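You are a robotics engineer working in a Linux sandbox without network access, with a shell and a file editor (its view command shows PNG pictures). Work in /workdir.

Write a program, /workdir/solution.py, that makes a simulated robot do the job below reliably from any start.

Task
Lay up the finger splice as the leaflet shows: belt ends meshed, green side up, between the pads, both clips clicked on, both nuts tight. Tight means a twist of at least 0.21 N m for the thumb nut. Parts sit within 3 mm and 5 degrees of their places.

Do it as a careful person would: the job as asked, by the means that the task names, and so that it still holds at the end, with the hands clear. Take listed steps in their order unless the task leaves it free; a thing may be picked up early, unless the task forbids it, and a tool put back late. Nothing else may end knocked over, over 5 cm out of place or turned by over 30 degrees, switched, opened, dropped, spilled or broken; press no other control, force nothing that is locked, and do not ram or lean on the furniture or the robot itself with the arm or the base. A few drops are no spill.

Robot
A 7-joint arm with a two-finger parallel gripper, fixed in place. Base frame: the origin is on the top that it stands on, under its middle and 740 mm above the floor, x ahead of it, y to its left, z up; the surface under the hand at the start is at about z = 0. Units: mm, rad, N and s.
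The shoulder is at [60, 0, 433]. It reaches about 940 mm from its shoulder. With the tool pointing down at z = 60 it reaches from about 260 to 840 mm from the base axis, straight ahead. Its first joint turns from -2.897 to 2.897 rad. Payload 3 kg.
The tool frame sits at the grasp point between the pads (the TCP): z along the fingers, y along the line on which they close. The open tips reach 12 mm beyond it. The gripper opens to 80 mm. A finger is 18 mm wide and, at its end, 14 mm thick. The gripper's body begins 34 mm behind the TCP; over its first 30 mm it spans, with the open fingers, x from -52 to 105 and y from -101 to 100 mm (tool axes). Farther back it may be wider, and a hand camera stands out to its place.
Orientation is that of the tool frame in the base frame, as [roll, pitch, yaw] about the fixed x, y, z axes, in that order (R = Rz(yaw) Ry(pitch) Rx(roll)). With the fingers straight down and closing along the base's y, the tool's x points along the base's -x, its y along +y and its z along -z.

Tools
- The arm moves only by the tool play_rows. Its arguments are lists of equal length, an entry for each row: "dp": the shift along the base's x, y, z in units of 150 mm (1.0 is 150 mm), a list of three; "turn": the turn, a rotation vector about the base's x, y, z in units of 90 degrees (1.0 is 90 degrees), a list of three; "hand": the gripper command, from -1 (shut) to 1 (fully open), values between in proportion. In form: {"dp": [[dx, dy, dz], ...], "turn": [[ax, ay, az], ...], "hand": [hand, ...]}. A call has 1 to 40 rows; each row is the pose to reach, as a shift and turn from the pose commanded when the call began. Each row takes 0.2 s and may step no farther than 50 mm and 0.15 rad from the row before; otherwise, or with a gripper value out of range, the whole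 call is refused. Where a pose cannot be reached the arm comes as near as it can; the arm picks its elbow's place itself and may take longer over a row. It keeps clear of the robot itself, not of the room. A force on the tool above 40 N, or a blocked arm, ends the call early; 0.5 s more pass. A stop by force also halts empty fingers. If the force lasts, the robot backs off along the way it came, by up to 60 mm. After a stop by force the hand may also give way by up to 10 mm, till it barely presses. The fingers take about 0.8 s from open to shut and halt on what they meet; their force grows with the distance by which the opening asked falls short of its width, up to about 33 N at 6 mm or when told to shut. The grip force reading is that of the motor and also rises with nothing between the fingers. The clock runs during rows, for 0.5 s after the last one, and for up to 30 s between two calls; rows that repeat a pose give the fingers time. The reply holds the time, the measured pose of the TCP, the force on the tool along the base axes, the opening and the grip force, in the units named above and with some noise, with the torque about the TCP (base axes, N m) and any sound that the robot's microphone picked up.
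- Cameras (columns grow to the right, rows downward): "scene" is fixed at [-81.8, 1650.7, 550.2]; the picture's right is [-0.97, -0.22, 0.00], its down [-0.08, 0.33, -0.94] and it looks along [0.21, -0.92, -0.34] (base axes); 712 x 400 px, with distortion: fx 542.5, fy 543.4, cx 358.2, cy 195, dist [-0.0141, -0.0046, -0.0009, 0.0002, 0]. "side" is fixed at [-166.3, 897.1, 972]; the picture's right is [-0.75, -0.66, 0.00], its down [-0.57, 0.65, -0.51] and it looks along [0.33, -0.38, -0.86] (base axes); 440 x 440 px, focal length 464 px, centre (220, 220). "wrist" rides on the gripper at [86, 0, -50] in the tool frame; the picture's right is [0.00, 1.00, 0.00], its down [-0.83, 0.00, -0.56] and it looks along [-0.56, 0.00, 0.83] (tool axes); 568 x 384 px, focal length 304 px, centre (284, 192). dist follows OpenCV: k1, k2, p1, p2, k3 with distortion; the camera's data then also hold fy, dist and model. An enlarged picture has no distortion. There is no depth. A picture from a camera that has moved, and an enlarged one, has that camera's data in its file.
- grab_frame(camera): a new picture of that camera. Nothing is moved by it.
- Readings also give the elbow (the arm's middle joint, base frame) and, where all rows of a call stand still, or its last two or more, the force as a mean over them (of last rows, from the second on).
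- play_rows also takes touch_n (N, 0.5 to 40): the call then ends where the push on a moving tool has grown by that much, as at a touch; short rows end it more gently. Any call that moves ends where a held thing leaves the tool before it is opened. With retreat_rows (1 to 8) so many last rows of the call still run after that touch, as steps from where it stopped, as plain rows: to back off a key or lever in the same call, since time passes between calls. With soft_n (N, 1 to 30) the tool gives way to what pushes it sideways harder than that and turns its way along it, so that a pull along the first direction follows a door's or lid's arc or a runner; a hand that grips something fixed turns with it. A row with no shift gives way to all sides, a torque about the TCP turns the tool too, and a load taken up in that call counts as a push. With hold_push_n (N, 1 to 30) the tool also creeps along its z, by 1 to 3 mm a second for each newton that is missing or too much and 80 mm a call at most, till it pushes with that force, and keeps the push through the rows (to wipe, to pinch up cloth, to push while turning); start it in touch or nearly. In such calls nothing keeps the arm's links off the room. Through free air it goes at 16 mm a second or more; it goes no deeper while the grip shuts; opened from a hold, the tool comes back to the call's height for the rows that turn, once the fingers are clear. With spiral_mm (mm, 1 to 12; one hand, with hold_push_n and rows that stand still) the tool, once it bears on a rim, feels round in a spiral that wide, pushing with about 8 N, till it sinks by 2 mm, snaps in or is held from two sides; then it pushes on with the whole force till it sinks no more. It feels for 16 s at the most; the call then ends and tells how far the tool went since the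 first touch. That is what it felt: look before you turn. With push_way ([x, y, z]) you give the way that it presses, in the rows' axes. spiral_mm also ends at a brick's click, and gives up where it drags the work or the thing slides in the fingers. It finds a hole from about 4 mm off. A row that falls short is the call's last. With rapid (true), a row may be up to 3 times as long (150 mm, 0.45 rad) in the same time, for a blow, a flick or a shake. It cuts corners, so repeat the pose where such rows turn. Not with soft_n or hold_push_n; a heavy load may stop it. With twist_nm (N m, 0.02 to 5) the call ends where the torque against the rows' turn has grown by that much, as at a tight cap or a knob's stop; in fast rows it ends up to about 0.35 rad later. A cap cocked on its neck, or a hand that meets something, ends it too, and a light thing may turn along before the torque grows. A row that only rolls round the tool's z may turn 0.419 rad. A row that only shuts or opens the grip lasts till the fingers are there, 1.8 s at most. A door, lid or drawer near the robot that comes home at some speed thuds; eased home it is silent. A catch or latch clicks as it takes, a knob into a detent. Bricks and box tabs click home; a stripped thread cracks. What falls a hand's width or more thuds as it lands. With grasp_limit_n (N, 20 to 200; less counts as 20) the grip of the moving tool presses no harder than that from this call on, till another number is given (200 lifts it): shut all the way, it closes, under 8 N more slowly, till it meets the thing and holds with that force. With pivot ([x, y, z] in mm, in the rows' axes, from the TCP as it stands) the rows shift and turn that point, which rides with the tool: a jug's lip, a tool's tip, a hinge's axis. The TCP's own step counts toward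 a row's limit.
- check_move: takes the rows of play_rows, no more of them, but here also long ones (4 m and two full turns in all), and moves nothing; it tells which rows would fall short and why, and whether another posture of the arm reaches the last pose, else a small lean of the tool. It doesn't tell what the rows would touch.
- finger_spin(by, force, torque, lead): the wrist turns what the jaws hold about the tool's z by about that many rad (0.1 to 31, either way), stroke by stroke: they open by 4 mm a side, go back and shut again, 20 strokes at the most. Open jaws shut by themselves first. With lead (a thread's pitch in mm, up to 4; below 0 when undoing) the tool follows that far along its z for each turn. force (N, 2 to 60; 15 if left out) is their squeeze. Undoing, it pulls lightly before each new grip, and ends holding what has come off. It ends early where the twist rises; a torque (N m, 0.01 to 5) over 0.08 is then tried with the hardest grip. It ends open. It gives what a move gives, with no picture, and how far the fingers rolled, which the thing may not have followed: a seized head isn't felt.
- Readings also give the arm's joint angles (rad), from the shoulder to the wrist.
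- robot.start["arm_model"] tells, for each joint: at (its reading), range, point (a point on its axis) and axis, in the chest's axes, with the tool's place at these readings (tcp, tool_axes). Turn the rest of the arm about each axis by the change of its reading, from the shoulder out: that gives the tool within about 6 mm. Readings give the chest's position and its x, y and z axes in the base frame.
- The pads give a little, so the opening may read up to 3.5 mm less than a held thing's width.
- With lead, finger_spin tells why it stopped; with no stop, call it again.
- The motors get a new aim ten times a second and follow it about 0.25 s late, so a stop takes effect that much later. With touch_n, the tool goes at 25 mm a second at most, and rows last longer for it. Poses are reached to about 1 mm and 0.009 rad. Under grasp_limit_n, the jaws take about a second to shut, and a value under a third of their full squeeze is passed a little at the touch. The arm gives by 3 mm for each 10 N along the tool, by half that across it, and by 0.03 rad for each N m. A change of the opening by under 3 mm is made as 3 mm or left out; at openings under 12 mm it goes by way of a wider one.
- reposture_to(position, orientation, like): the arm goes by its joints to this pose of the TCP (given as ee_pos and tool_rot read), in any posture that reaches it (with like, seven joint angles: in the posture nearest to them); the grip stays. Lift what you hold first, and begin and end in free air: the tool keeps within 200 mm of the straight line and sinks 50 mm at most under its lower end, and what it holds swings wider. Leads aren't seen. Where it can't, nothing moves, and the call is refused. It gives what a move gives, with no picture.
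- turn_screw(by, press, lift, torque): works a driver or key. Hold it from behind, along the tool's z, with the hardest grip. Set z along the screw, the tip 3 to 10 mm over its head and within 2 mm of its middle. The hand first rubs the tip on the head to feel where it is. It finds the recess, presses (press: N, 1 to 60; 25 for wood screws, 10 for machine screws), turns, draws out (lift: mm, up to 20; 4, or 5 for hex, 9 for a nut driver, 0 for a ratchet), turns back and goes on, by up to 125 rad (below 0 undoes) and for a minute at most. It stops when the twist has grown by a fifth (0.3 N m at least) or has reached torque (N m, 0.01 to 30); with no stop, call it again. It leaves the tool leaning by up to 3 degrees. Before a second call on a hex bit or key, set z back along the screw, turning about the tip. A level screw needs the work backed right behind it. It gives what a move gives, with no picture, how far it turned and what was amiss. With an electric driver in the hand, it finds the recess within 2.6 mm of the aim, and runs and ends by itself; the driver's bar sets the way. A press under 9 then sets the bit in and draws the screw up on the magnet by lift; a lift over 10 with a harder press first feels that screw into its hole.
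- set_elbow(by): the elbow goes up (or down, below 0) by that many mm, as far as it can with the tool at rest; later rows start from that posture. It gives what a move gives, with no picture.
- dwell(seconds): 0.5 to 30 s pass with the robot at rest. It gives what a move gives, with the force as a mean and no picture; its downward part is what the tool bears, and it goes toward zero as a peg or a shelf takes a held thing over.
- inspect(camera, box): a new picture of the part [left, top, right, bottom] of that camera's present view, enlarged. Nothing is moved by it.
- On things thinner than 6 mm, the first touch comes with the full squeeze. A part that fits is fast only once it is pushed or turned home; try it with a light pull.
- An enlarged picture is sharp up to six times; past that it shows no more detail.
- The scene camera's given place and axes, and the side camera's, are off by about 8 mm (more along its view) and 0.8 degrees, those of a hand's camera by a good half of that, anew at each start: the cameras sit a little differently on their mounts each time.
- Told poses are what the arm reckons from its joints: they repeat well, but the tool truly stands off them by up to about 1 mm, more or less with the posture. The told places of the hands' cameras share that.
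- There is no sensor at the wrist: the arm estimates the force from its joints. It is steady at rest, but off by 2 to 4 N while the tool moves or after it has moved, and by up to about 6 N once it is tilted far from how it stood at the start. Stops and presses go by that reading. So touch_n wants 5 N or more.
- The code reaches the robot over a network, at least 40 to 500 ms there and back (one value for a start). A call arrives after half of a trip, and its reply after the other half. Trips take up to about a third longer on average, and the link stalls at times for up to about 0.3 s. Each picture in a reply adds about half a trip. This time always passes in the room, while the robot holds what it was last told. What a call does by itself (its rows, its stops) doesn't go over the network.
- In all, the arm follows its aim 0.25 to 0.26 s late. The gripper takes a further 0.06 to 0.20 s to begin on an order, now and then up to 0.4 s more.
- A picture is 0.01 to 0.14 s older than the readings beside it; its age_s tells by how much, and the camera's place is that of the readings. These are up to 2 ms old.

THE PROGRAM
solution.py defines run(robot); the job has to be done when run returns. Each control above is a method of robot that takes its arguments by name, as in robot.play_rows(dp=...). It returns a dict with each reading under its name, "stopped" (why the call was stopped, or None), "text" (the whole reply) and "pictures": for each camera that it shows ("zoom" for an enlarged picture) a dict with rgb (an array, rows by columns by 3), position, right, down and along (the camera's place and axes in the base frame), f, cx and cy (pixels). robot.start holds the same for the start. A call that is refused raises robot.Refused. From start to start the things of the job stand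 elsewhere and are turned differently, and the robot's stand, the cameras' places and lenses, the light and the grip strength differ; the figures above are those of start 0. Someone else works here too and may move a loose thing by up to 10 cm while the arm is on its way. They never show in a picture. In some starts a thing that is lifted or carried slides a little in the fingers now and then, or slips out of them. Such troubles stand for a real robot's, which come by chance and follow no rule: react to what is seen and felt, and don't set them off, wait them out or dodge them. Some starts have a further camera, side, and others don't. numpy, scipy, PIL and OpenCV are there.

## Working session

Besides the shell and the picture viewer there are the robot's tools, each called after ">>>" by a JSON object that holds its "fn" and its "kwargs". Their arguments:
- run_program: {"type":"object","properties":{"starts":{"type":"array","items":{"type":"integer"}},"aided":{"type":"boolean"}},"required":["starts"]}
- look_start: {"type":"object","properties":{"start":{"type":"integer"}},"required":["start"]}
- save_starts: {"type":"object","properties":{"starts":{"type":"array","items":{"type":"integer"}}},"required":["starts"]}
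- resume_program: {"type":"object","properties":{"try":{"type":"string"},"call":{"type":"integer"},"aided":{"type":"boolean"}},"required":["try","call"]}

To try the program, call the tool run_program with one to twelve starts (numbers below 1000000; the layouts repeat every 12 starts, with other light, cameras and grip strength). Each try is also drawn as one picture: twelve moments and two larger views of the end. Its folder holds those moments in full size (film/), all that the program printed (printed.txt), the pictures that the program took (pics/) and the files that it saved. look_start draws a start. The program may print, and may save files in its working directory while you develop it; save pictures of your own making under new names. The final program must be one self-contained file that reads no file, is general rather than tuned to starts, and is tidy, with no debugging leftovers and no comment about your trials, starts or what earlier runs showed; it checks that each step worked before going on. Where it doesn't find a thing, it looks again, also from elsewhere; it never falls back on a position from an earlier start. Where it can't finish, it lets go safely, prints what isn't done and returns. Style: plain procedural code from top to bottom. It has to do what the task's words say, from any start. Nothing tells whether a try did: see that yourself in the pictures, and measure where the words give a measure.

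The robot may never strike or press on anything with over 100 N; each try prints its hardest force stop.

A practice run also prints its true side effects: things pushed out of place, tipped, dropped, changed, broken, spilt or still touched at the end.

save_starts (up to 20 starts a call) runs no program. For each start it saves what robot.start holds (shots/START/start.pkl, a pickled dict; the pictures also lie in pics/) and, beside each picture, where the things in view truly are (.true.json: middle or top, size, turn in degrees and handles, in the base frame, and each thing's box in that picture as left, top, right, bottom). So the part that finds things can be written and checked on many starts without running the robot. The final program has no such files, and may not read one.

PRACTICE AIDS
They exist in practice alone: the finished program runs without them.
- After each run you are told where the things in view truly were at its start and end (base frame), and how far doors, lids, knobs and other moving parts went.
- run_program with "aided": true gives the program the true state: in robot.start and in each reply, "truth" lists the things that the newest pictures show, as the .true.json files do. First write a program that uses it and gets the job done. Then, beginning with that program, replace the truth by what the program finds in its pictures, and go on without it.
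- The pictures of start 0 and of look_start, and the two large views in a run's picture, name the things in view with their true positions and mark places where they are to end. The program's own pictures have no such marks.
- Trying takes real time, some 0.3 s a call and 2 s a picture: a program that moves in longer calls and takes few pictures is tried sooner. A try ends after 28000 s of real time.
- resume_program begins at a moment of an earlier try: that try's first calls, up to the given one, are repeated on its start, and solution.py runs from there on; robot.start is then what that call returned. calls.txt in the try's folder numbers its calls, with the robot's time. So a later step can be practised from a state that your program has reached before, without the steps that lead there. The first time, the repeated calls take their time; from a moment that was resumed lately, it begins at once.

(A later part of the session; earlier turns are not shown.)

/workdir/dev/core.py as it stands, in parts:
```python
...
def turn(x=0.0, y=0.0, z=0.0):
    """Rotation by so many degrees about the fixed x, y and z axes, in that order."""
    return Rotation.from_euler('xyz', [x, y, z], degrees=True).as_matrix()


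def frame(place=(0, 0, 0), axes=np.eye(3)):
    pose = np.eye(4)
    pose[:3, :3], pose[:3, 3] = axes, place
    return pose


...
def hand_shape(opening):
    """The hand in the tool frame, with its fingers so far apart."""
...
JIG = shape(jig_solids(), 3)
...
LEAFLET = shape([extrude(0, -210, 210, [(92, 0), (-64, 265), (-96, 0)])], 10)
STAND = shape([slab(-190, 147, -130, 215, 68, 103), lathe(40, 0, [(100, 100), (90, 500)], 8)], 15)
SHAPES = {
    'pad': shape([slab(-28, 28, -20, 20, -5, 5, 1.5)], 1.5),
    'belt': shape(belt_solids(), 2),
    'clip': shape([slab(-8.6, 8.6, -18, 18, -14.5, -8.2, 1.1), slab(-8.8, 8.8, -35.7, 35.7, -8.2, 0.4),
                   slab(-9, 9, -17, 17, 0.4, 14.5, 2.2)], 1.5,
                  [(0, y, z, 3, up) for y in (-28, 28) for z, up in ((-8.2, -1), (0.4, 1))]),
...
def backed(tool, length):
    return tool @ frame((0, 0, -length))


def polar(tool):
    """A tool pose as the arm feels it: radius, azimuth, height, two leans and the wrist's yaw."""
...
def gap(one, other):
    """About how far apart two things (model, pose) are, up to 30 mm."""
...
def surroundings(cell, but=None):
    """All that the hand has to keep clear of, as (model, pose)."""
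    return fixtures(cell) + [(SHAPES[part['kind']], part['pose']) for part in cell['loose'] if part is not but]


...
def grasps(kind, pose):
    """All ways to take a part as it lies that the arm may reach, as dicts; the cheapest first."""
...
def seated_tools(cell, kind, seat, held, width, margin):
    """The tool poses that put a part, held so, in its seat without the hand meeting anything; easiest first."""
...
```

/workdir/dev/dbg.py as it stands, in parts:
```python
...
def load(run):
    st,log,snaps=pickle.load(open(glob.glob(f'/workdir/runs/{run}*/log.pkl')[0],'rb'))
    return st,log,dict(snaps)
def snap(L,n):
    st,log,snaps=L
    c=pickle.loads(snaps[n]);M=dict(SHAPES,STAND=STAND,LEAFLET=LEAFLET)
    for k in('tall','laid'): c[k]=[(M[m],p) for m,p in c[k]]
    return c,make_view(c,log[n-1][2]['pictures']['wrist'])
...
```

```bash
cd /workdir; cat > /tmp/u1.py <<'E'
import sys; sys.path.insert(0,'/workdir/dev')
from dbg import *
L=load('026_start24')
c,v=snap(L,157)
part=[p for p in c['loose'] if p['kind']=='pad'][0]
seat=frame((0,0,36))
names={id(m):k for k,m in dict(SHAPES,STAND=STAND,LEAFLET=LEAFLET,JIG=JIG).items()}
part['pose']=P=frame((130.9,268.2,5.1),turn(z=140.9))
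for g in grasps('pad',P)[:16]:
    held=inv(g['tool'])@P
    ok=any(True for _ in seated_tools(c,'pad',seat,held,g['width'],.3))
    gs=[(names[id(t[0])],round(min(gap((hand_shape(61),backed(g['tool'],b)),t) for b in (0,15,40,95)),1)) for t in surroundings(c,part)]
    print(polar(g['tool'])*[1,1,1,57.3,57.3,1],held[:3,3],round(g['cost'],1),ok,[x for x in gs if x[1]<20], round(gap((hand_shape(59),g['tool']),(SHAPES['pad'],P)),2))
E
python3 /tmp/u1.py
```

```text
[277.77  75.16  17.34   2.05   4.56 -24.26] [-0.68 -0.   12.23] 0.6 True [('JIG', np.float64(18.1)), ('STAND', np.float64(-17.1)), ('clip', np.float64(17.6))] 1.5
[277.77  75.16  17.34   2.05   4.56 155.74] [ 0.68  0.   12.23] 0.6 True [('JIG', np.float64(9.8)), ('STAND', np.float64(4.6)), ('belt', np.float64(15.0)), ('clip', np.float64(-0.6))] 1.5
[278.13  75.13  17.98   4.1    9.12 -24.23] [-1.47  0.   12.82] 0.8 True [('JIG', np.float64(16.1)), ('STAND', np.float64(-15.3)), ('clip', np.float64(13.5))] 1.5
[278.13  75.13  17.98   4.1    9.12 155.77] [ 1.47  0.   12.82] 0.8 True [('JIG', np.float64(4.7)), ('STAND', np.float64(9.9)), ('belt', np.float64(9.2)), ('clip', np.float64(-1.2))] 1.5
[277.41  75.19  16.6    0.     0.   -24.29] [ 0.   0.  11.5] 1.2 True [('JIG', np.float64(18.1)), ('STAND', np.float64(-16.6))] 1.5
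[277.41  75.19  16.6    0.     0.   155.71] [-0.  -0.  11.5] 1.2 True [('JIG', np.float64(14.7)), ('STAND', np.float64(-0.9)), ('clip', np.float64(3.2))] 1.5
[278.48  75.09  18.52   6.15  13.68 155.81] [ 2.35  0.   13.26] 1.2 False [('JIG', np.float64(-1.2)), ('STAND', np.float64(12.2)), ('belt', np.float64(3.0)), ('clip', np.float64(-5.5))] 1.5
[278.82  75.06  18.95   8.19  18.25 -24.16] [-3.29  0.   13.55] 1.7 False [('JIG', np.float64(9.9)), ('STAND', np.float64(-10.8)), ('belt', np.float64(19.6)), ('clip', np.float64(8.2))] 1.5
[278.82  75.06  18.95   8.19  18.25 155.84] [ 3.29 -0.   13.55] 1.7 False [('JIG', np.float64(-6.3)), ('STAND', np.float64(17.0)), ('belt', np.float64(-2.9)), ('clip', np.float64(-7.8))] 1.5
[279.15  75.03  19.28  10.22  22.82 155.87] [ 4.27 -0.   13.65] 2.1 False [('JIG', np.float64(-10.4)), ('belt', np.float64(-8.8)), ('clip', np.float64(-9.2))] 1.5
[286.    74.42  17.34   2.     4.59 -23.52] [ 8.29  0.   13.01] 2.2 True [('JIG', np.float64(9.1)), ('STAND', np.float64(-17.1)), ('clip', np.float64(13.8))] 1.5
[286.    74.42  17.34   2.     4.59 156.48] [-8.29  0.   13.01] 2.2 True [('JIG', np.float64(9.1)), ('STAND', np.float64(11.2)), ('belt', np.float64(14.8)), ('clip', np.float64(-1.1))] 1.5
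[279.47  75.    19.49  12.25  27.39 -24.1 ] [-5.25  0.   13.59] 2.5 False [('JIG', np.float64(6.1)), ('STAND', np.float64(1.6)), ('belt', np.float64(15.4)), ('clip', np.float64(1.9))] 1.5
[279.47  75.    19.49  12.25  27.39 155.9 ] [ 5.25 -0.   13.59] 2.5 False [('JIG', np.float64(-12.5)), ('belt', np.float64(-11.8)), ('clip', np.float64(-10.7))] 1.5
[269.59  75.94  17.34   2.12   4.53 -25.04] [-9.64 -0.   11.44] 2.6 True [('STAND', np.float64(-17.1))] 1.5
[269.59  75.94  17.34   2.12   4.53 154.96] [ 9.64  0.   11.44] 2.6 True [('JIG', np.float64(4.9)), ('STAND', np.float64(-2.6)), ('belt', np.float64(15.2)), ('clip', np.float64(3.2))] 1.5
```

```bash
cd /workdir; sed -n '/STEP 4/,/STEP 5/p' runs/026_start31/trace.txt | sed -E 's/ +/ /g' | cut -c1-150 | head -24;  sed -n '/STEP 4/,/STEP 5/p' runs/026_start31/trace.txt | sed -E 's/ +/ /g' | cut -c1-150 | tail -22
```

```text
[105 204s] STEP 4 clip
[106 204s] choose_grasp clip polar [818.74 63.96 16.91 -36.71 -26.01 125.31] w 29 open 51 cost 17.7 final False 
[108 210s] look_again True [431.7 738.1 9. ][ -76.6 90. -157.5] 
[109 210s] ! check_move would fall short: row 8 (row 8: joint 2, 7 at its end (1 is at the shoulder); short by 13.0 mm and 0.0 rad; no clear posture r
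[109 210s] choose_grasp clip None 
[110 210s] ! check_move would fall short: row 8 (row 8: joint 2, 7 at its end (1 is at the shoulder); short by 13.0 mm and 0.0 rad; no clear posture r
[110 210s] choose_grasp clip None 
[112 218s] tidy_arm done 
[113 218s] ! check_move would fall short: row 8 (row 8: joint 2, 7 at its end (1 is at the shoulder); short by 13.0 mm and 0.0 rad; no clear posture r
[113 218s] choose_grasp clip None 
[117 227s] find_near clip near [431.7 738.08 8.99] -> [431.6 738.8 8.1][ 12.7 89.2 -68.3] in jig [ 288.6 -201.5 7.8][ 11.8 89.1 -159.1] off [478.47 58
[118 227s] ! check_move would fall short: row 15 (row 15: joint 2, 7 at its end (1 is at the shoulder); short by 13.0 mm and 0.0 rad; no clear posture
[118 227s] choose_grasp clip None 
[122 237s] find_near clip near [431.57 738.81 8.08] -> [431.5 738.1 8.7][ 2.7 89.5 -78.1] in jig [ 288. -201.4 8.5][ 1.9 89.5 -168.8] off [477.88 57.9
[123 237s] ! check_move would fall short: row 15 (row 15: joint 2, 7 at its end (1 is at the shoulder); short by 13.0 mm and 0.0 rad; no clear posture
[123 237s] choose_grasp clip None 
[127 246s] find_near clip near [431.52 738.14 8.75] -> [431.2 737.8 9.1][ -8.1 89.6 -88.8] in jig [ 287.6 -201.1 8.9][ -8.1 89.6 -178.8] off [477.43 5
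[128 246s] choose_grasp clip polar [818.84 63.99 17. -36.87 -25.71 125.43] w 29 open 51 cost 17.8 final False 
[130 256s] look_again True [431.4 738.1 8.7][ 6.8 88.6 -74.1] 
[131 256s] ! check_move would fall short: row 8 (row 8: joint 2, 7 at its end (1 is at the shoulder); short by 13.0 mm and 0.0 rad; no clear posture r
[131 256s] choose_grasp clip None 
[132 256s] ! check_move would fall short: row 8 (row 8: joint 2, 7 at its end (1 is at the shoulder); short by 13.0 mm and 0.0 rad; no clear posture r
[132 256s] choose_grasp clip None 
[136 267s] find_near clip near [431.42 738.13 8.7 ] -> [431.8 737.8 9. ][ 5.2 89.3 -75.7] in jig [ 287.6 -201.7 8.8][ 4.5 89.3 -166.3] off [477.63 57.
[188 380s] look_again True [431.3 737.8 9.1][-174.4 89.8 104.8] 
[189 380s] choose_grasp clip polar [818.82 63.98 16.96 -36.68 -26.04 125.09] w 29 open 51 cost 17.7 final False 
[192 388s] grip True opening 27.8 held [ 2.8 0.3 14.7][ 90.2 -45. 179.8] 
[199 403s] set_down [ 45. 470.6 9.1][-81.9 90. 137.2] 
[200 403s] choose_grasp clip polar [461.68 93.35 16.79 -20.27 -14.63 -54.23] w 34 open 56 cost 14.1 final False 
[202 410s] look_again True [ 46. 470.4 9.4][177.6 89.9 36.6] 
[203 410s] choose_grasp clip polar [461.48 93.22 17.04 -20.32 -14.65 -54.2 ] w 34 open 56 cost 14.1 final False 
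[206 417s] grip True opening 33.2 held [-11. -0.4 13.3][-179.7 -65.1 -0.2] 
[213 433s] set_down [ 44.6 470.9 14.5][ 0.4 0.2 -50.5] 
[214 433s] choose_grasp clip polar [471.04 91.87 28.5 -0.21 -0.36 37.6 ] w 34 open 56 cost 0.0 final True 
[216 437s] look_again True [ 44.9 470.8 14.7][ 0.4 0.1 -50.8] 
[217 437s] choose_grasp clip polar [470.98 91.84 28.69 -0.23 -0.29 37.39] w 34 open 56 cost 0.0 final True 
[220 444s] grip True opening 33.0 held [-0. 0.6 14.3][-179.8 0.1 -0. ] 
[222 446s] check_hold True [ 0.3 0.1 14.3][-179.9 0.1 0.5] sup 0.99 
[226 452s] check_hold True [ 0.3 0.1 14.3][-179.9 0.2 0.5] sup 0.99 
[227 456s] ! play_rows stopped in row 10: TOUCH [0.0, 1.5, 2.7]
[227 456s] lower clip 1.7 [ 0.02 -0.37 1.69 -0.07 -0.15 -0.05] 
[229 461s] ! play_rows heard: snap [1.1, -4.4, 28.6]
[229 461s] press_clip True z 60.7 
[233 467s] is_seated True 
[233 467s] fit_part =========== clip done (50.3s)
[233 467s] STEP 5 pad
```

```bash
cd /workdir; f(){ sed -n "/STEP $2/,/STEP $(($2+1))/p" runs/026_start$1/trace.txt | sed -E 's/ +/ /g; s/choose_grasp/cg/; s/look_again/la/; s/check_hold/ch/' | grep -v TOUCH | cut -c1-${3:-140}; }; f 29 0 | head -44; echo; f 33 2 | head -44
```

```text
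[24 41s] STEP 0 pad
[25 41s] cg pad polar [183.09 -19.18 17.88 0.76 9.97 175.66] w 56 open 78 cost 4.3 final True 
[27 57s] la True [225.1 -55.2 5. ][ 0. -0. 66.8] 
[28 57s] cg pad polar [183.83 -18.73 17.91 0.79 10.02 175.53] w 56 open 78 cost 4.3 final True 
[31 63s] grip True opening 52.8 held [-7.9 -0.2 14.7][170.1 0.1 -90. ] 
[33 65s] ch True [-7.8 -0.1 14.6][170.1 0.1 -90.1] sup 0.97 
[37 71s] ch True [-8.1 -0. 14.7][169.9 0.1 -90.3] sup 0.80 
[38 75s] lower pad 1.6 [0.42 0.05 1.58 0.22 0.26 0.19] 
[43 80s] ch True [-7. 0.2 14.6][166.7 0.1 -90.2] sup 0.87 
[50 93s] set_down [364. 300.1 6.5][ 0.1 0.1 -14.7] 
[88 171s] find_near pad near [480.73 155.58 20.73] -> None (3.1s)
[90 177s] tidy_arm done 
[91 177s] cg pad polar [427.19 44.63 18.02 0.19 -0.04 30.64] w 56 open 78 cost 0.0 final True 
[93 181s] la True [364.4 301. 5.1][ 0. 0. -15.] 
[94 181s] cg pad polar [428.06 44.68 16.58 0.02 -0.04 30.34] w 56 open 78 cost 0.0 final True 
[97 187s] grip True opening 52.8 held [-0.2 0.1 11.8][-179.8 0. -89.8] 
[99 189s] ch True [ 0. 0.1 11.7][-179.8 -0.1 -89.5] sup 0.94 
[103 195s] ch True [ 0.1 0.4 11.7][-179.8 -0.1 -89.5] sup 0.90 
[104 198s] lower pad 0.1 [0.03 0.18 0.08 0.18 0.09 0.26] 
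[108 203s] is_seated True 
[108 203s] fit_part =========== pad done (4.8s)
[108 203s] STEP 1 belt

[76 139s] STEP 2 belt
[77 139s] cg belt polar [761.19 -12.31 23.3 3.67 -3.45 46.9 ] w 40 open 62 cost 0.4 final True 
[79 143s] la True [ 799.1 -165.7 16.6][ 0. -0. -145.5] 
[80 143s] cg belt polar [761.31 -12.32 23.31 3.62 -3.39 46.85] w 40 open 62 cost 0.4 final True 
[83 149s] grip True opening 39.0 held [6.5 0.1 5.9][179.9 5.1 0.2] 
[85 151s] ch True [6.7 0.1 5.9][180. 5.2 0.2] sup 0.92 
[90 161s] ch True [6.8 0.1 5.8][180. 5.1 0.1] sup 0.94 
[91 165s] lower belt 4.2 [ 0.23 -0.44 4.25 0.11 -0.68 -0.07] 
[96 170s] ch True [6.8 0.1 5.8][180. 5.1 0.1] sup 0.95 
[97 174s] lower belt 3.8 [ 0.55 -0.24 3.81 -0.11 -0.86 -0.04] 
[102 179s] ch True [6.7 0. 5.7][179.9 5.3 0.1] sup 0.96 
[103 183s] lower belt 3.7 [-0.09 -0.53 3.72 -0.05 -1.32 0.03] 
[112 202s] set_down [469.6 -44.6 7.3][ -0.1 -0.5 -150.1] 
[134 247s] find_near belt near [ 383.9 -230.05 28.37] -> None 
[135 247s] cg belt polar [416.93 -5.72 13.91 -0.21 0.5 35.61] w 40 open 62 cost 0.0 final True 
[137 252s] la True [469.4 -44.5 2.5][ -0. -0.1 -150. ] 
[138 252s] cg belt polar [416.72 -5.71 13.27 -0.03 0.04 35.69] w 40 open 62 cost 0.0 final True 
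[141 259s] grip True opening 38.8 held [ 6.2 -0. 10.5][179.8 0.1 0.2] 
[143 261s] ch True [ 6.2 0.1 10.6][179.9 -0.1 0.2] sup 0.98 
[148 271s] ch True [ 6.3 0. 10.6][179.8 -0.1 0.2] sup 0.93 
[149 275s] lower belt 0.2 [ 0.77 -0.05 0.24 0.13 0.07 0.03] 
[153 281s] is_seated True 
[153 281s] fit_part =========== belt done (5.4s)
[153 281s] STEP 3 clip
```

```bash
cd /workdir; f(){ sed -n "/STEP $2/,/STEP $(($2+1))/p" runs/026_start$1/trace.txt | sed -E 's/ +/ /g; s/choose_grasp/cg/; s/look_again/la/; s/check_hold/ch/' | grep -v TOUCH | cut -c1-${3:-140}; }; f 29 8 | sed -n 6,40p; echo; f 26 8 | head -14; echo; f 34 4 170| head -4;  f 34 3 170| sed -n 8,30p
```

```text
[367 788s] ! play_rows stopped in row 6: the held thing left the tool; the commanded pose is now the measured one [-0.3, -0.6, -0.7]
[372 797s] find_near nut near [ 251.1 -142.9 71.5] -> [ 260.3 -125.2 14.9][-94. 68.6 -51.2] in jig [-354.4 -42.3 15.6][-94.2 68.6 -96.5] off
[372 797s] cg nut None 
[376 804s] find_near nut near [ 260.27 -125.16 14.87] -> [ 260.1 -125.1 14.8][-86.1 63.8 -43.5] in jig [-354.5 -42.1 15.5][-86.2 63.8 -88.7]
[376 804s] cg nut None 
[380 810s] find_near nut near [ 260.09 -125.06 14.77] -> [ 260.5 -125.2 14.5][-43.9 87. -1.2] in jig [-354.3 -42.5 15.2][-44.6 87.1 -46.9] o
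[381 810s] cg nut polar [ 237.65 -30.8 18.62 -27.25 6.09 -107.03] w 29.5 open 52 cost 3.7 final False 
[385 825s] la True [ 260.5 -125.3 14.8][-45.8 87.3 -3. ] 
[386 825s] cg nut polar [ 237.72 -30.81 18.87 -27.5 6.26 -106.88] w 29.5 open 52 cost 3.7 final False 
[389 831s] grip True opening 29.4 held [-2.6 0.5 5.9][179.8 -60. 0.1] 
[397 851s] set_down [363.9 301. 17.3][ -0.3 0.2 -77.1] 
[399 857s] tidy_arm done 
[400 857s] cg nut polar [427.74 44.71 24.78 0.34 0.13 -61.82] w 29.5 open 52 cost 0.0 final True 
[402 862s] la True [365.6 298.5 9. ][ 0. 0. -75.1] 
[403 862s] cg nut polar [427.19 44.32 16.51 0. -0. -59.41] w 29.5 open 52 cost 0.0 final True 
[406 868s] grip True opening 29.4 held [-0.2 0.1 7.3][ 180. 0. -119.9] 
[408 870s] ch True [-0.6 0.3 7.3][ 180. 0. -119.9] sup 0.80 
[410 874s] ! play_rows stopped in row 13: the held thing left the tool; the commanded pose is now the measured one [2.5, 0.4, -0.5]
[414 878s] find_near nut near [423.6 229.2 88.8] -> [415.9 240.5 8.8][ 0.8 -0.5 1.7] in jig [ 14.3 105.8 9.1][ 0.7 -0.4 -43.4] off [59.59 53
[415 878s] cg nut polar [429.47 34.04 16.32 0.36 -0.83 57.62] w 29.5 open 52 cost 0.0 final True 
[417 884s] la True [415.8 240.4 9. ][ 0.7 -0.3 2.2] 
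[418 884s] cg nut polar [429.33 34.04 16.52 0.44 -0.64 58.21] w 29.5 open 52 cost 0.0 final True 
[421 890s] grip True opening 29.3 held [-0.2 -0.4 7.8][179.8 -0.1 -90.3] 
[423 892s] ch True [-0.1 0.2 7.8][179.8 -0.1 -90.3] sup 0.78 
[425 893s] ! play_rows stopped in row 4: the held thing left the tool; the commanded pose is now the measured one [0.2, -0.6, -0.8]
[429 898s] find_near nut near [445.4 191.8 95.9] -> [401. 254. 8.5][ 0.4 -1.7 -7.4] in jig [ 13.3 125.9 8.8][ 0.3 -1.6 -52.4] off [79.03 53.
[430 898s] cg nut polar [424.98 36.69 16.03 -0.9 -1.48 -44.07] w 29.5 open 52 cost 0.0 final True 
[432 904s] la True [400.9 253.8 8.7][ 0.1 -0.7 -7.3] 
[433 904s] cg nut polar [424.94 36.68 16.25 -0.39 -0.55 -43.95] w 29.5 open 52 cost 0.0 final True 
[436 909s] grip True opening 29.4 held [ 0.3 -0.5 7.6][-180. 0.1 179.7] 
[438 911s] ch True [-0.2 0.3 7.7][180. 0.1 179.7] sup 0.82 
[442 917s] ch True [-0.2 0.3 7.7][180. 0.1 179.7] sup 0.84 
[443 919s] lower nut 7.7 [ 0.19 0.34 7.7 0.3 0.04 -0.23] 
[444 985s] ! finger_spin fingers rolled: 19.199 / strokes: 7 [1.1, -1.3, 2.1]
[448 1059s] ! finger_spin fingers rolled: 19.199 / strokes: 7 [3.0, -0.5, 0.8]

[278 632s] STEP 8 nut
[279 632s] cg nut polar [293.19 -27.58 16.46 -0.02 -0. 106.93] w 29.5 open 52 cost 0.9 final True 
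[281 636s] la True [ 319.6 -136.1 9. ][-0. 0. -3.3] 
[282 636s] cg nut polar [293.1 -27.67 16.47 -0.03 -0.01 54.41] w 29.5 open 52 cost 0.9 final True 
[283 636s] cg nut polar [293.1 -27.67 16.47 -0.03 -0.01 54.41] w 29.5 open 52 cost 0.9 final True 
[285 640s] la True [ 319.8 -136.1 9. ][ -0. 0. -10.5] 
[286 640s] cg nut polar [293.34 -27.65 16.5 -0.03 0. 137.13] w 29.5 open 52 cost 0.9 final True 
[287 640s] cg nut polar [293.34 -27.65 16.5 -0.03 0. 137.13] w 29.5 open 52 cost 0.9 final True 
[289 646s] la True [ 319.4 -136.2 9. ][ -0. 0. -14.9] 
[290 646s] cg nut polar [292.94 -27.7 16.53 -0.03 -0. 12.84] w 29.5 open 52 cost 0.9 final True 
[291 646s] cg nut polar [292.94 -27.7 16.53 -0.03 -0. 12.84] w 29.5 open 52 cost 0.9 final True 
[293 652s] la True [ 319.7 -136.4 9.1][ -0. 0. -18.9] 
[294 652s] cg nut polar [293.37 -27.71 16.56 -0.02 0. 98.77] w 29.5 open 52 cost 0.9 final True 
[295 652s] cg nut polar [293.37 -27.71 16.56 -0.02 0. 98.77] w 29.5 open 52 cost 0.9 final True 

[185 336s] STEP 4 clip
[186 336s] cg clip polar [816.36 21.13 16.97 19.44 -26.66 36.13] w 34 open 39 cost 15.3 final False 
[188 340s] la True [839.8 309.3 9.2][-79.9 89.9 -29. ] 
[189 340s] cg clip polar [833.28 21.42 17.17 16.21 -28.77 29.55] w 72 open 77 cost 18.2 final False 
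[128 239s] cg clip polar [ 434.81 46.43 16.92 -21.21 13.45 -122.32] w 34 open 56 cost 15.8 final False 
[131 247s] la True [363.4 300.2 9.1][166.5 90. -89.3] 
[132 247s] cg clip polar [ 434.85 46.44 16.81 -21.15 13.39 -122.32] w 34 open 56 cost 15.8 final False 
[135 253s] grip True opening 33.3 held [-10.7 -0.2 13.8][-179.9 -65. 0.2] 
[137 255s] ! check_move would fall short: row 3, 4, 5, 6, 7, 8, 9, 10, 11, 12, 13 (row 3: joint 7 at its end (1 is at the shoulder); short by 1.0 mm and 0.052 rad; anothe
[138 255s] ! check_move would fall short: row 3, 4, 5, 6, 7, 8, 9, 10, 11 (row 3: joint 7 at its end (1 is at the shoulder); short by 2.0 mm and 0.157 rad; another postur
[139 255s] ! check_move would fall short: row 4, 5, 6, 7, 8, 9, 10, 11, 12, 13, 14 (row 4: joint 7 at its end (1 is at the shoulder); short by 3.0 mm and 0.367 rad; anoth
[140 255s] ! check_move would fall short: row 3, 4, 5, 6, 7, 8, 9, 10, 11, 12, 13 (row 3: joint 7 at its end (1 is at the shoulder); short by 1.0 mm and 0.052 rad; anothe
[141 255s] ! check_move would fall short: row 3, 4, 5, 6, 7, 8, 9, 10, 11 (row 3: joint 7 at its end (1 is at the shoulder); short by 2.0 mm and 0.157 rad; another postur
[142 255s] ! check_move would fall short: row 3, 4, 5, 6, 7, 8, 9, 10, 11, 12 (row 3: joint 7 at its end (1 is at the shoulder); short by 2.0 mm and 0.157 rad; another po
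[148 268s] set_down [362.6 299.6 9.5][ 3.8 89.9 167.9] 
[149 269s] ! play_rows out of reach, approached as far as the arm can: row 4 (row 4: joint 7 at its end (1 is at the shoulder); short by 32.0 mm and 0.052 rad) [0.7, 0.3,
[149 269s] travel FAILED to [366.8 369.2 340. ][158.9 9.1 162.6] at [328.8 323.9 136.7][174.6 21.8 163.3] 
[150 270s] ! play_rows out of reach, approached as far as the arm can: row 1 (row 1: joint 7 at its end (1 is at the shoulder); short by 20.0 mm and 0.035 rad) [-0.8, -0.
[151 277s] tidy_arm done 
[152 277s] cg clip polar [418.45 46.55 17.21 -22.06 -11.47 -62.5 ] w 34 open 56 cost 14.1 final False 
[154 282s] la True [361.9 299.8 9.1][138.7 89.9 -57.5] 
[155 282s] cg clip polar [418.2 46.65 16.74 -22.32 -11.38 -62.87] w 34 open 56 cost 14.1 final False 
[158 288s] grip True opening 33.1 held [-10.9 0.7 13.2][-179.9 -65.1 0.1] 
[165 304s] set_down [363.3 299.7 15.3][ 0.2 0.2 -76.2] 
[166 304s] cg clip polar [426.3 44.65 29.27 0.03 -0.25 59.14] w 34 open 56 cost 0.0 final True 
[168 308s] la True [363.8 299.8 14.5][ 0. -0. -75.8] 
[169 308s] cg clip polar [426.84 44.63 28.54 -0.04 0. 59.62] w 34 open 56 cost 0.0 final True 
```

```bash
cd /workdir; cp -r src dev/src_026; sed -n 1,60p src/a_geometry.py; cat src/d_survey.py
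```

```text
"""Lay up a finger splice in its jig: pad, two belt ends, two clips, pad, plate and two nuts.

Lengths are in mm and poses are 4 x 4 matrices. Every thing is modelled as a few convex solids,
which serve both to find it in the wrist camera's pictures and to keep the hand clear of it.
What is known about the work cell is kept in one dict, `cell`.
"""
import functools
import itertools

import cv2
import numpy as np
from numpy.linalg import inv, norm
from scipy.ndimage import map_coordinates
from scipy.optimize import least_squares
from scipy.spatial import ConvexHull
from scipy.spatial.transform import Rotation


# ---------------------------------------------------------------- poses

def turn(x=0.0, y=0.0, z=0.0):
    """Rotation by so many degrees about the fixed x, y and z axes, in that order."""
    return Rotation.from_euler('xyz', [x, y, z], degrees=True).as_matrix()


def frame(place=(0, 0, 0), axes=np.eye(3)):
    pose = np.eye(4)
    pose[:3, :3], pose[:3, 3] = axes, place
    return pose


def carry(pose, points):
    return np.asarray(points, float) @ pose[:3, :3].T + pose[:3, 3]


def nudge(pose, step):
    """The pose shifted by step[:3] and turned about its own origin by the rotation vector step[3:]."""
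    return frame(pose[:3, 3] + step[:3], Rotation.from_rotvec(step[3:]).as_matrix() @ pose[:3, :3])


def offset(pose, origin):
    """The step that nudges origin into pose."""
    return np.r_[pose[:3, 3] - origin[:3, 3], Rotation.from_matrix(pose[:3, :3] @ origin[:3, :3].T).as_rotvec()]


def apart(one, other):
    """How much two poses differ, with a degree counted about as a mm."""
    return norm(offset(one, other) * (1, 1, 1, 60, 60, 60))


def raised(pose, height):
    return frame((0, 0, height)) @ pose


def bearing(vector):
    return np.degrees(np.arctan2(vector[1], vector[0]))


def wrap(degrees):
    return (degrees + 180) % 360 - 180
# ---------------------------------------------------------------- getting to know the cell

def high_view(cell, azimuth, radius=270, pitch=-17):
    """A picture from high up, looking out along an azimuth, with the fingers shut out of the way."""
    set_opening(cell, 0)
    if cell['tool'][2, 3] < 330:
        rise(cell)
    camera = SHOULDER * (1, 1, 0) + turn(z=azimuth) @ (radius, 0, 670)
    axes = heading(azimuth, pitch)
    reposture(cell, frame(camera - axes @ cell['mount'][:3, 3], axes))
    return look(cell)


def aimed_at(cell, target, yaw, pitch, away):
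    """The tool pose that has the target in the middle of the picture, so far away."""
    axes = heading(yaw, pitch)
    return frame(target - axes @ carry(cell['mount'], (0, 0, away)), axes)


def solve_mount(cell, told_mount, sightings):
    """How the camera truly sits on the hand, and where the jig stands, from the jig's pose in several views."""
    def misfit(values):
        mount, jig = nudge(told_mount, values[:6]), nudge(cell['jig'], values[6:])
        errors = [offset(tool @ mount @ seen, jig) / ((1, 1, 1, 0.012, 0.012, 0.003) * np.array(norm(seen[:3, 3]) / 700))
                  for tool, seen in sightings]
        return np.r_[np.ravel(errors), values[:6] / (8, 8, 10, 0.01, 0.01, 0.01), jig[2] / (0.003, 0.003, np.inf, 0.6)]

    values = least_squares(misfit, np.zeros(12), x_scale='jac', loss='soft_l1', f_scale=2).x
    cell['mount'], cell['jig'] = nudge(told_mount, values[:6]), nudge(cell['jig'], values[6:])


def sight_jig(cell, view, spans):
    """The jig's pose before the camera, with the tool's pose; nothing if the picture doesn't bear it out."""
    for span in spans:
        pose = scan(JIG, cell['jig'], view, span, cell['tall'])
        pose, support = fit(JIG, pose, [view], (10, 10, 10, 0.02, 0.02, 0.02), (5, 4, 3, 2, 2), cell['tall'])
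        if support > 0.6:
            return [(view['tool'], inv(view['pose']) @ pose)]
    return []


def calibrate(cell):
    """Views the jig from several sides and distances, to correct the told place of the camera."""
    told_mount, sightings = cell['mount'], []
    for x, y, yaw, pitch, away in ((0, 0, 0, -30, 420), (0, 30, 90, -10, 300), (-40, 0, 150, 10, 260), (60, 0, 90, -25, 170),
                                   (0, -30, -80, -30, 330), (-50, 0, -90, 5, 170), (0, 0, 0, 0, 200)):
        tool = aimed_at(cell, carry(cell['jig'], (x, y, 25)), bearing(cell['jig'][:, 0]) + yaw, pitch, away)
        if strain(tool) < 2 and is_clear((hand_shape(0), tool), fixtures(cell), 15) and travel(cell, tool):
            view = look(cell)
            sightings += sight_jig(cell, view, (24, 12, 40) if len(sightings) < 3 else (8, 16))
            solve_mount(cell, told_mount, sightings)
            cell['views'] += [view] if away > 250 else []
    if len(sightings) < 3:
        raise RuntimeError('the jig could not be measured')
    for view in cell['views']:
        view['pose'] = view['tool'] @ cell['mount']


def list_parts(cell, kind, views):
    """Replaces what is known of the loose parts of one kind by what these views show."""
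    found = distinct(kind, [sighting for view in views for sighting in spot_parts(cell, view, kind)])
    cell['loose'] = [part for part in cell['loose'] if part['kind'] != kind]
    cell['loose'] += [dict(kind=kind, pose=pose) for _, pose in found[:cell['wanted'].count(kind)]]


def survey(cell):
    """Finds the jig, the leaflet and the loose parts, and calibrates the camera."""
    side = 1 if cell['tool'][1, 3] > 0 else -1
    set_opening(cell, 0)
    move(cell, [raised(cell['aim'], max(0, 420 - cell['aim'][2, 3]))])
    cell['views'] = [high_view(cell, side * azimuth) for azimuth in (64, 21, -22, -65)]
    jig = find_jig(cell['views'])
    if jig is None:
        cell['views'] += [high_view(cell, side * azimuth, 330, -27) for azimuth in (-100, -45, 0, 45, 100)]
        jig = find_jig(cell['views'])
    if jig is None:
        raise RuntimeError('the jig was not found')
    cell['jig'], cell['white'] = jig, bench_colour(cell['views'])
    leaflet = find_leaflet(cell, cell['views'])
    cell['tall'] += [] if leaflet is None else [(LEAFLET, leaflet)]
    calibrate(cell)
    if leaflet is not None:
        cell['tall'][-1] = LEAFLET, fit(LEAFLET, leaflet, cell['views'], (10, 10, 1, 0.002, 0.002, 0.05), (6, 4, 3))[0]
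        if carry(inv(cell['jig']), leaflet[:3, 3])[1] > 0:
            cell['jig'] = cell['jig'] @ frame(axes=turn(z=180))
    for kind in SHAPES:
        list_parts(cell, kind, cell['views'])
```

```bash
cd /workdir; sed -n 165,401p src/b_vision.py
```

```text
        guesses = []
        for yaw in range(0, 180, 4):
            u, v = np.abs(patch @ turn(z=yaw)[:2, :2]).transpose(2, 0, 1)
            foot, beds = (u < 175) & (v < 66), (u > 46) & (u < 145) & (v < 14)
            dark, bright = foot & ~beds, (u < 190) & (v < 85) & ~foot | beds
            merit = cv2.matchTemplate(plan, np.float32(bright / bright.sum() - dark / dark.sum()), cv2.TM_CCORR)
            row, column = np.unravel_index(merit.argmax(), merit.shape)
            guesses.append((merit.max(), x[row, column] + 200, y[row, column] + 200, yaw))
        _, x0, y0, yaw = max(guesses)
        pose = frame((x0, y0, 0), turn(z=bearing((x0, y0)) + wrap(2 * (yaw - bearing((x0, y0)))) / 2))
        slack = (20, 20, 10, 0.01, 0.01, 0.1)
        pose, _ = fit(JIG_FOOT, pose, [view], slack, (6, 4, 3))
        pose, support = fit(JIG, pose, [view], slack, (2, 2))
        support *= in_picture(view, project(view, carry(pose, JIG_FOOT['points']))).mean()
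        if support > best_support:
            best, best_support = pose, support
    return best


def find_leaflet(cell, views):
    """The cream, printed panel that stands beside the jig and faces it."""
    u, v = np.meshgrid(np.linspace(-200, 200, 15), np.linspace(0.03, 0.97, 11))
    face = np.stack([u, 92 - 156 * v, 265 * v], -1).reshape(-1, 3)
    poses = [cell['jig'] @ frame(axes=turn(z=side)) @ frame((along, -away, 0), turn(z=skew))
             for side in (0, 180) for along in range(-300, 301, 20) for away in range(200, 421, 15) for skew in (-12, -6, 0, 6, 12)]
    points = np.array([carry(pose, face) for pose in poses])
    merit = 0
    for view in views:
        colour = cv2.blur(view['rgb'], (5, 5)) / cell['white'] + 0.01
        warmth = np.log(colour[..., 0] / colour[..., 2])
        printed = cv2.blur(np.float32(cv2.morphologyEx(view['soft'].mean(2), cv2.MORPH_BLACKHAT, np.ones((5, 5))) > 12), (15, 15))
        panel = 0.5 * ((warmth > 0.02) & (warmth < 0.2)) + 0.7 * (printed > 0.03) - 0.45
        pixels = project(view, points)
        merit = merit + (sample(np.float32(panel), pixels) * in_picture(view, pixels)).sum(1)
    if merit.max() < 15:
        return None
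    return fit(LEAFLET, poses[merit.argmax()], views, (20, 20, 3, 0.003, 0.003, 0.1), (10, 6, 4, 3))[0]


# ---------------------------------------------------------------- finding the loose parts

HUES = {'pad': (-12, 22), 'belt': (125, 160), 'clip': (42, 62), 'nut': (35, 45)}

# The ways a part may lie: its turn about x and y, the height of its middle, and the yaws that look different.
LIES = {
    'pad': [(0, 0, 5, 180), (90, 0, 20, 180)],
    'belt': [(0, 0, 16.5, 360), (0, 0, 2.5, 360)],
    'clip': [(0, 0, 14.5, 180), (0, 90, 9, 360), (0, 180, 14.5, 180)],
    'nut': [(0, 0, 9, 1), (0, 180, 9, 1), (0, 90, 15, 360)],
}


def colour_mask(cell, view, kind):
    hue, saturation, value = cv2.split(cv2.cvtColor(np.float32(view['rgb'] / cell['white']), cv2.COLOR_RGB2HSV))
    low, high = HUES[kind]
    return ((hue - low) % 360 < high - low) & (saturation > (0.3 if kind == 'belt' else 0.42)) & (value > 0.38)


def open_pixels(cell, view, kind):
    """Where a loose part could show: not behind the fingers, the stand or the leaflet, nor on a laid part of like colour."""
    alike = [SHAPES[other] for other in (('clip', 'nut') if kind in ('clip', 'nut') else (kind,))]
    covered = np.zeros(view['rgb'].shape[:2], np.uint8)
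    for model, pose in cell['laid']:
        covered[silhouette(view, model['solids'], pose) > 0] = any(model is other for other in alike)
    covered |= silhouette(view, hand_shape(view['opening'])['solids'][:4], view['tool'])
    for model, pose in cell['tall']:
        covered |= silhouette(view, model['solids'], pose)
    return cv2.dilate(covered, np.ones((5, 5))) == 0


def likeness(cell, view, kind, pose, free):
    """How well the picture's colours agree with the part's silhouette, and how much of the part is in sight."""
    model = SHAPES[kind]
    pixels = project(view, carry(pose, model['points']))
    in_sight = (in_picture(view, pixels) & (sample(np.float32(free), pixels[None])[0] > 0.5)).mean()
    outline = (silhouette(view, model['solids'], pose) > 0) & free
    around = (cv2.dilate(np.uint8(outline), np.ones((13, 13))) > 0) & free & ~outline
    colour = view['rgb'] / cell['white']
    floor = (colour.max(2) < 0.42) & (silhouette(view, JIG['solids'], cell['jig']) == 0)
    farther = (cv2.dilate(np.uint8(outline), np.ones((25, 25))) > 0) & free & ~outline & ~around
    if outline.sum() < 20 or (floor & farther).sum() > 0.4 * farther.sum():
        return 0.0, in_sight
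    if kind == 'plate':
        steel = colour[outline]
        return np.mean((np.ptp(steel, axis=1) < 0.12) & (steel[:, 2] > np.maximum(0.33, steel[:, 0] - 0.02))), in_sight
    coloured = colour_mask(cell, view, kind)
    return (outline & coloured).sum() / (outline.sum() + (around & coloured).sum()), in_sight


def patches(view, kind, colour):
    """The patches of colour that are about as large as this kind of part, as (middle, mask); the largest first."""
    _, labels, stats, centres = cv2.connectedComponentsWithStats(cv2.morphologyEx(np.uint8(colour), cv2.MORPH_CLOSE, np.ones((3, 3))))
    result = []
    for label in 1 + np.argsort(-stats[1:, cv2.CC_STAT_AREA]):
        point = on_level(view, centres[label] + 0.5, 10)
        share = stats[label, cv2.CC_STAT_AREA] * (norm(point - view['pose'][:3, 3]) / view['f'] / SHAPES[kind]['radius']) ** 2
        if 0.25 < share < 6 and norm(point[:2]) < 1050:
            result.append((centres[label] + 0.5, np.uint8(labels == label)))
    return result


def blob_guesses(view, kind, evidence, pixel):
    """For each way to lie, the poses whose silhouettes best explain the colour around this pixel.

    They are matched in a small picture as the camera would take it looking straight down.
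    """
    model, eye, middle = SHAPES[kind], view['pose'][:3, 3], on_level(view, pixel, 10)
    zoom = 36 / model['radius']
    small = dict(rgb=np.zeros((100, 100)), f=zoom * (eye[2] - 10), pose=frame(eye, turn(x=180)), centre=0)
    small['centre'] = 50 - project(small, middle)
    x, y = np.meshgrid((np.arange(160) - 79.5) / zoom, (79.5 - np.arange(160)) / zoom)
    grid = project(view, middle + np.stack([x, y, 0 * x], -1))
    patch = sample(evidence, grid) * in_picture(view, grid, 0)
    guesses = []
    for roll, pitch, height, span in LIES[kind]:
        trials = []
        for yaw in range(0, span, 4 if kind == 'belt' else 10):
            pose = frame(on_level(view, pixel, height), turn(roll, pitch, yaw))
            merit = cv2.matchTemplate(patch, np.float32(silhouette(small, model['solids'], pose)), cv2.TM_CCORR)
            row, column = np.unravel_index(merit.argmax(), merit.shape)
            trials.append((merit.max(), yaw, frame(np.array([column - 30, 30 - row, 0]) * (eye[2] - height) / small['f']) @ pose))
        first = max(trials)
        guesses += [first] + sorted(trial for trial in trials if abs(wrap(trial[1] - first[1])) > 135)[-1:]
    best = max(guess[0] for guess in guesses)
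    return [pose for merit, _, pose in guesses if merit > 0.8 * best]


def tumbled_guesses(cell, views, kind):
    """Poses, tilted any way and at any height, that fit the largest patch of the part's colour in each view."""
    points = SHAPES[kind]['points'][::1 + len(SHAPES[kind]['points']) // 200]
    clues = []
    for view in views:
        colour = colour_mask(cell, view, kind)
        for _, patch in patches(view, kind, colour & open_pixels(cell, view, kind))[:1]:
            outline = cv2.findContours(patch, cv2.RETR_EXTERNAL, cv2.CHAIN_APPROX_NONE)[0][0][:, 0] + 0.5
            clues.append((view, outline[::1 + len(outline) // 60], cv2.distanceTransform(np.uint8(~colour), cv2.DIST_L2, 5)))
    if len(clues) < 2:
        return []

    def misfit(step, start):
        errors = []
        for view, outline, outside in clues:
            pixels = project(view, carry(nudge(start, step), points))
            errors += [map_coordinates(outside, pixels.T[::-1] - 0.5, output=float, order=1, mode='nearest'),
                       norm(outline[:, None] - pixels, axis=2).min(1)]
        return np.concatenate(errors)

    middles = np.array([[on_level(view, outline.mean(0), level) for view, outline, _ in clues] for level in range(5, 90, 5)])
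    middle = middles[np.ptp(middles, axis=1).sum(1).argmin()].mean(0)
    starts = [frame(middle, turn(roll, pitch, yaw)) for roll, pitch, _, span in LIES[kind] for yaw in range(0, span, 45)]
    fits = [(least_squares(misfit, np.zeros(6), args=(start,), x_scale=(1, 1, 1, 0.03, 0.03, 0.03), loss='soft_l1', max_nfev=40), start)
            for start in starts]
    return [nudge(start, result.x) for result, start in sorted(fits, key=lambda pair: pair[0].cost)[:5]]


def plate_guesses(view, free, levels):
    """Poses of the plate from pairs of dark holes that, at these heights, lie as far apart as its own."""
    grey = view['soft'].mean(2)
    width = int(24 * view['f'] / view['pose'][2, 3]) | 1
    darkness = grey / cv2.morphologyEx(grey + 1, cv2.MORPH_CLOSE, np.ones((width, width)))
    holes = []
    for limit in (0.72, 0.85):
        _, _, stats, centres = cv2.connectedComponentsWithStats(np.uint8((darkness < limit) & free))
        for (area, pixel), level in itertools.product(zip(stats[1:, cv2.CC_STAT_AREA], centres[1:] + 0.5), levels):
            point = on_level(view, pixel, level)
            size = area * (norm(point - view['pose'][:3, 3]) / view['f']) ** 2
            holes += [point] if 20 < size < 220 and all(norm(point - hole) > 3 for hole in holes) else []
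    return [frame((a + b) / 2, turn(x=np.degrees(np.arcsin((b - a)[2] / norm(a - b))), z=bearing(a - b) + 90)) @ frame((0, 0, -6))
            for a, b in itertools.combinations(holes, 2) if abs(norm(a - b) - 96) < 8]


def is_possible(cell, kind, pose):
    """Whether a part could rest so: not sunk into the bench or the jig, and not in mid air."""
    part, height = (SHAPES[kind], pose), underside(kind, pose)
    borne = height < 20 or any(gap(part, thing) < 6 for thing in fixtures(cell))
    return borne and height > -3 and gap(part, (JIG_FOOT, cell['jig'])) > -3.5


def spot_parts(cell, view, kind, expected=()):
    """The parts of one kind that a view shows lying on the bench, as (quality, pose), the best first."""
    free = open_pixels(cell, view, kind)
    if kind == 'plate':
        guesses = [pose for pose in plate_guesses(view, free, [12]) if gap((SHAPES[kind], pose), (JIG_FOOT, cell['jig'])) > -5]
    else:
        colour = colour_mask(cell, view, kind) & free
        guesses = [pose for middle, patch in patches(view, kind, colour)
                   for pose in blob_guesses(view, kind, np.float32(patch) + colour - free, middle)]
    found = []
    for pose in guesses + list(expected):
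        pixels = view['f'] / norm(pose[:3, 3] - view['pose'][:3, 3])
        reaches = [max(2, round(pixels * reach)) for reach in (5, 3, 2, 1)]
        pose, support = fit(SHAPES[kind], pose, [view], (20, 20, 0.3, 0.004, 0.004, 0.3), reaches, fixtures(cell))
        agreement, in_sight = likeness(cell, view, kind, pose, free)
        if agreement > 0.6 and in_sight > 0.4 and (kind != 'plate' or support > 0.68):
            usual = pose[2, 2] > 0.9 and (kind != 'belt' or pose[2, 3] > 10)
            found.append((agreement + 0.5 * support + 0.2 * in_sight + 0.05 * usual, pose))
    return distinct(kind, found)


def spot_anyhow(cell, views, kind, guesses):
    """The pose of one more part of this kind than is known, however it lies and on the jig too; or None."""
    scene = dict(cell, laid=cell['laid'] + [(SHAPES[part['kind']], part['pose']) for part in cell['loose']])
    frees = [open_pixels(scene, view, kind) for view in views]
    guesses = guesses + [pose for view in views for _, pose in spot_parts(scene, view, kind)]
    if kind == 'plate':
        guesses += [pose for view, free in zip(views, frees) for pose in plate_guesses(view, free, range(12, 90, 12))]
        guesses.sort(key=lambda pose: -fit(SHAPES[kind], pose, views, (8, 8, 8, 0.2, 0.2, 0.2), (8, 5, 3))[1])
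        guesses = [pose @ frame(axes=turn(y=roll)) for pose in guesses[:8] for roll in (0, -20, 20)]
    else:
        guesses += tumbled_guesses(scene, views, kind)
    best, best_quality = None, 1.05
    for pose in guesses:
        pose, support = fit(SHAPES[kind], pose, views, (8, 8, 8, 0.2, 0.2, 0.2), (8, 6, 4, 3, 2, 2), fixtures(scene))
        agreement, in_sight = np.mean([likeness(scene, view, kind, pose, free) for view, free in zip(views, frees)], axis=0)
        borne_out = support > (0.62 if kind == 'plate' else 0.45) and in_sight > 0.3
        if support + agreement > best_quality and borne_out and is_possible(cell, kind, pose):
            best, best_quality = pose, support + agreement
    return best


def underside(kind, pose):
    return carry(pose, SHAPES[kind]['corners'])[:, 2].min()


def distinct(kind, found):
    """Of sightings (quality, pose) at one place only the best, and the best of all first."""
    result = []
    for quality, pose in sorted(found, key=lambda sighting: -sighting[0]):
        level = [carry(inv(other), [np.r_[pose[:2, 3], other[2, 3]]]) for _, other in result]
        if all(distance(SHAPES[kind]['faces'], point)[0] > 8 for point in level):
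            result.append((quality, pose))
    return result


def fixtures(cell):
    """All that stays where it is, as (model, pose)."""
    return [(JIG, cell['jig'])] + cell['tall'] + cell['laid']
```

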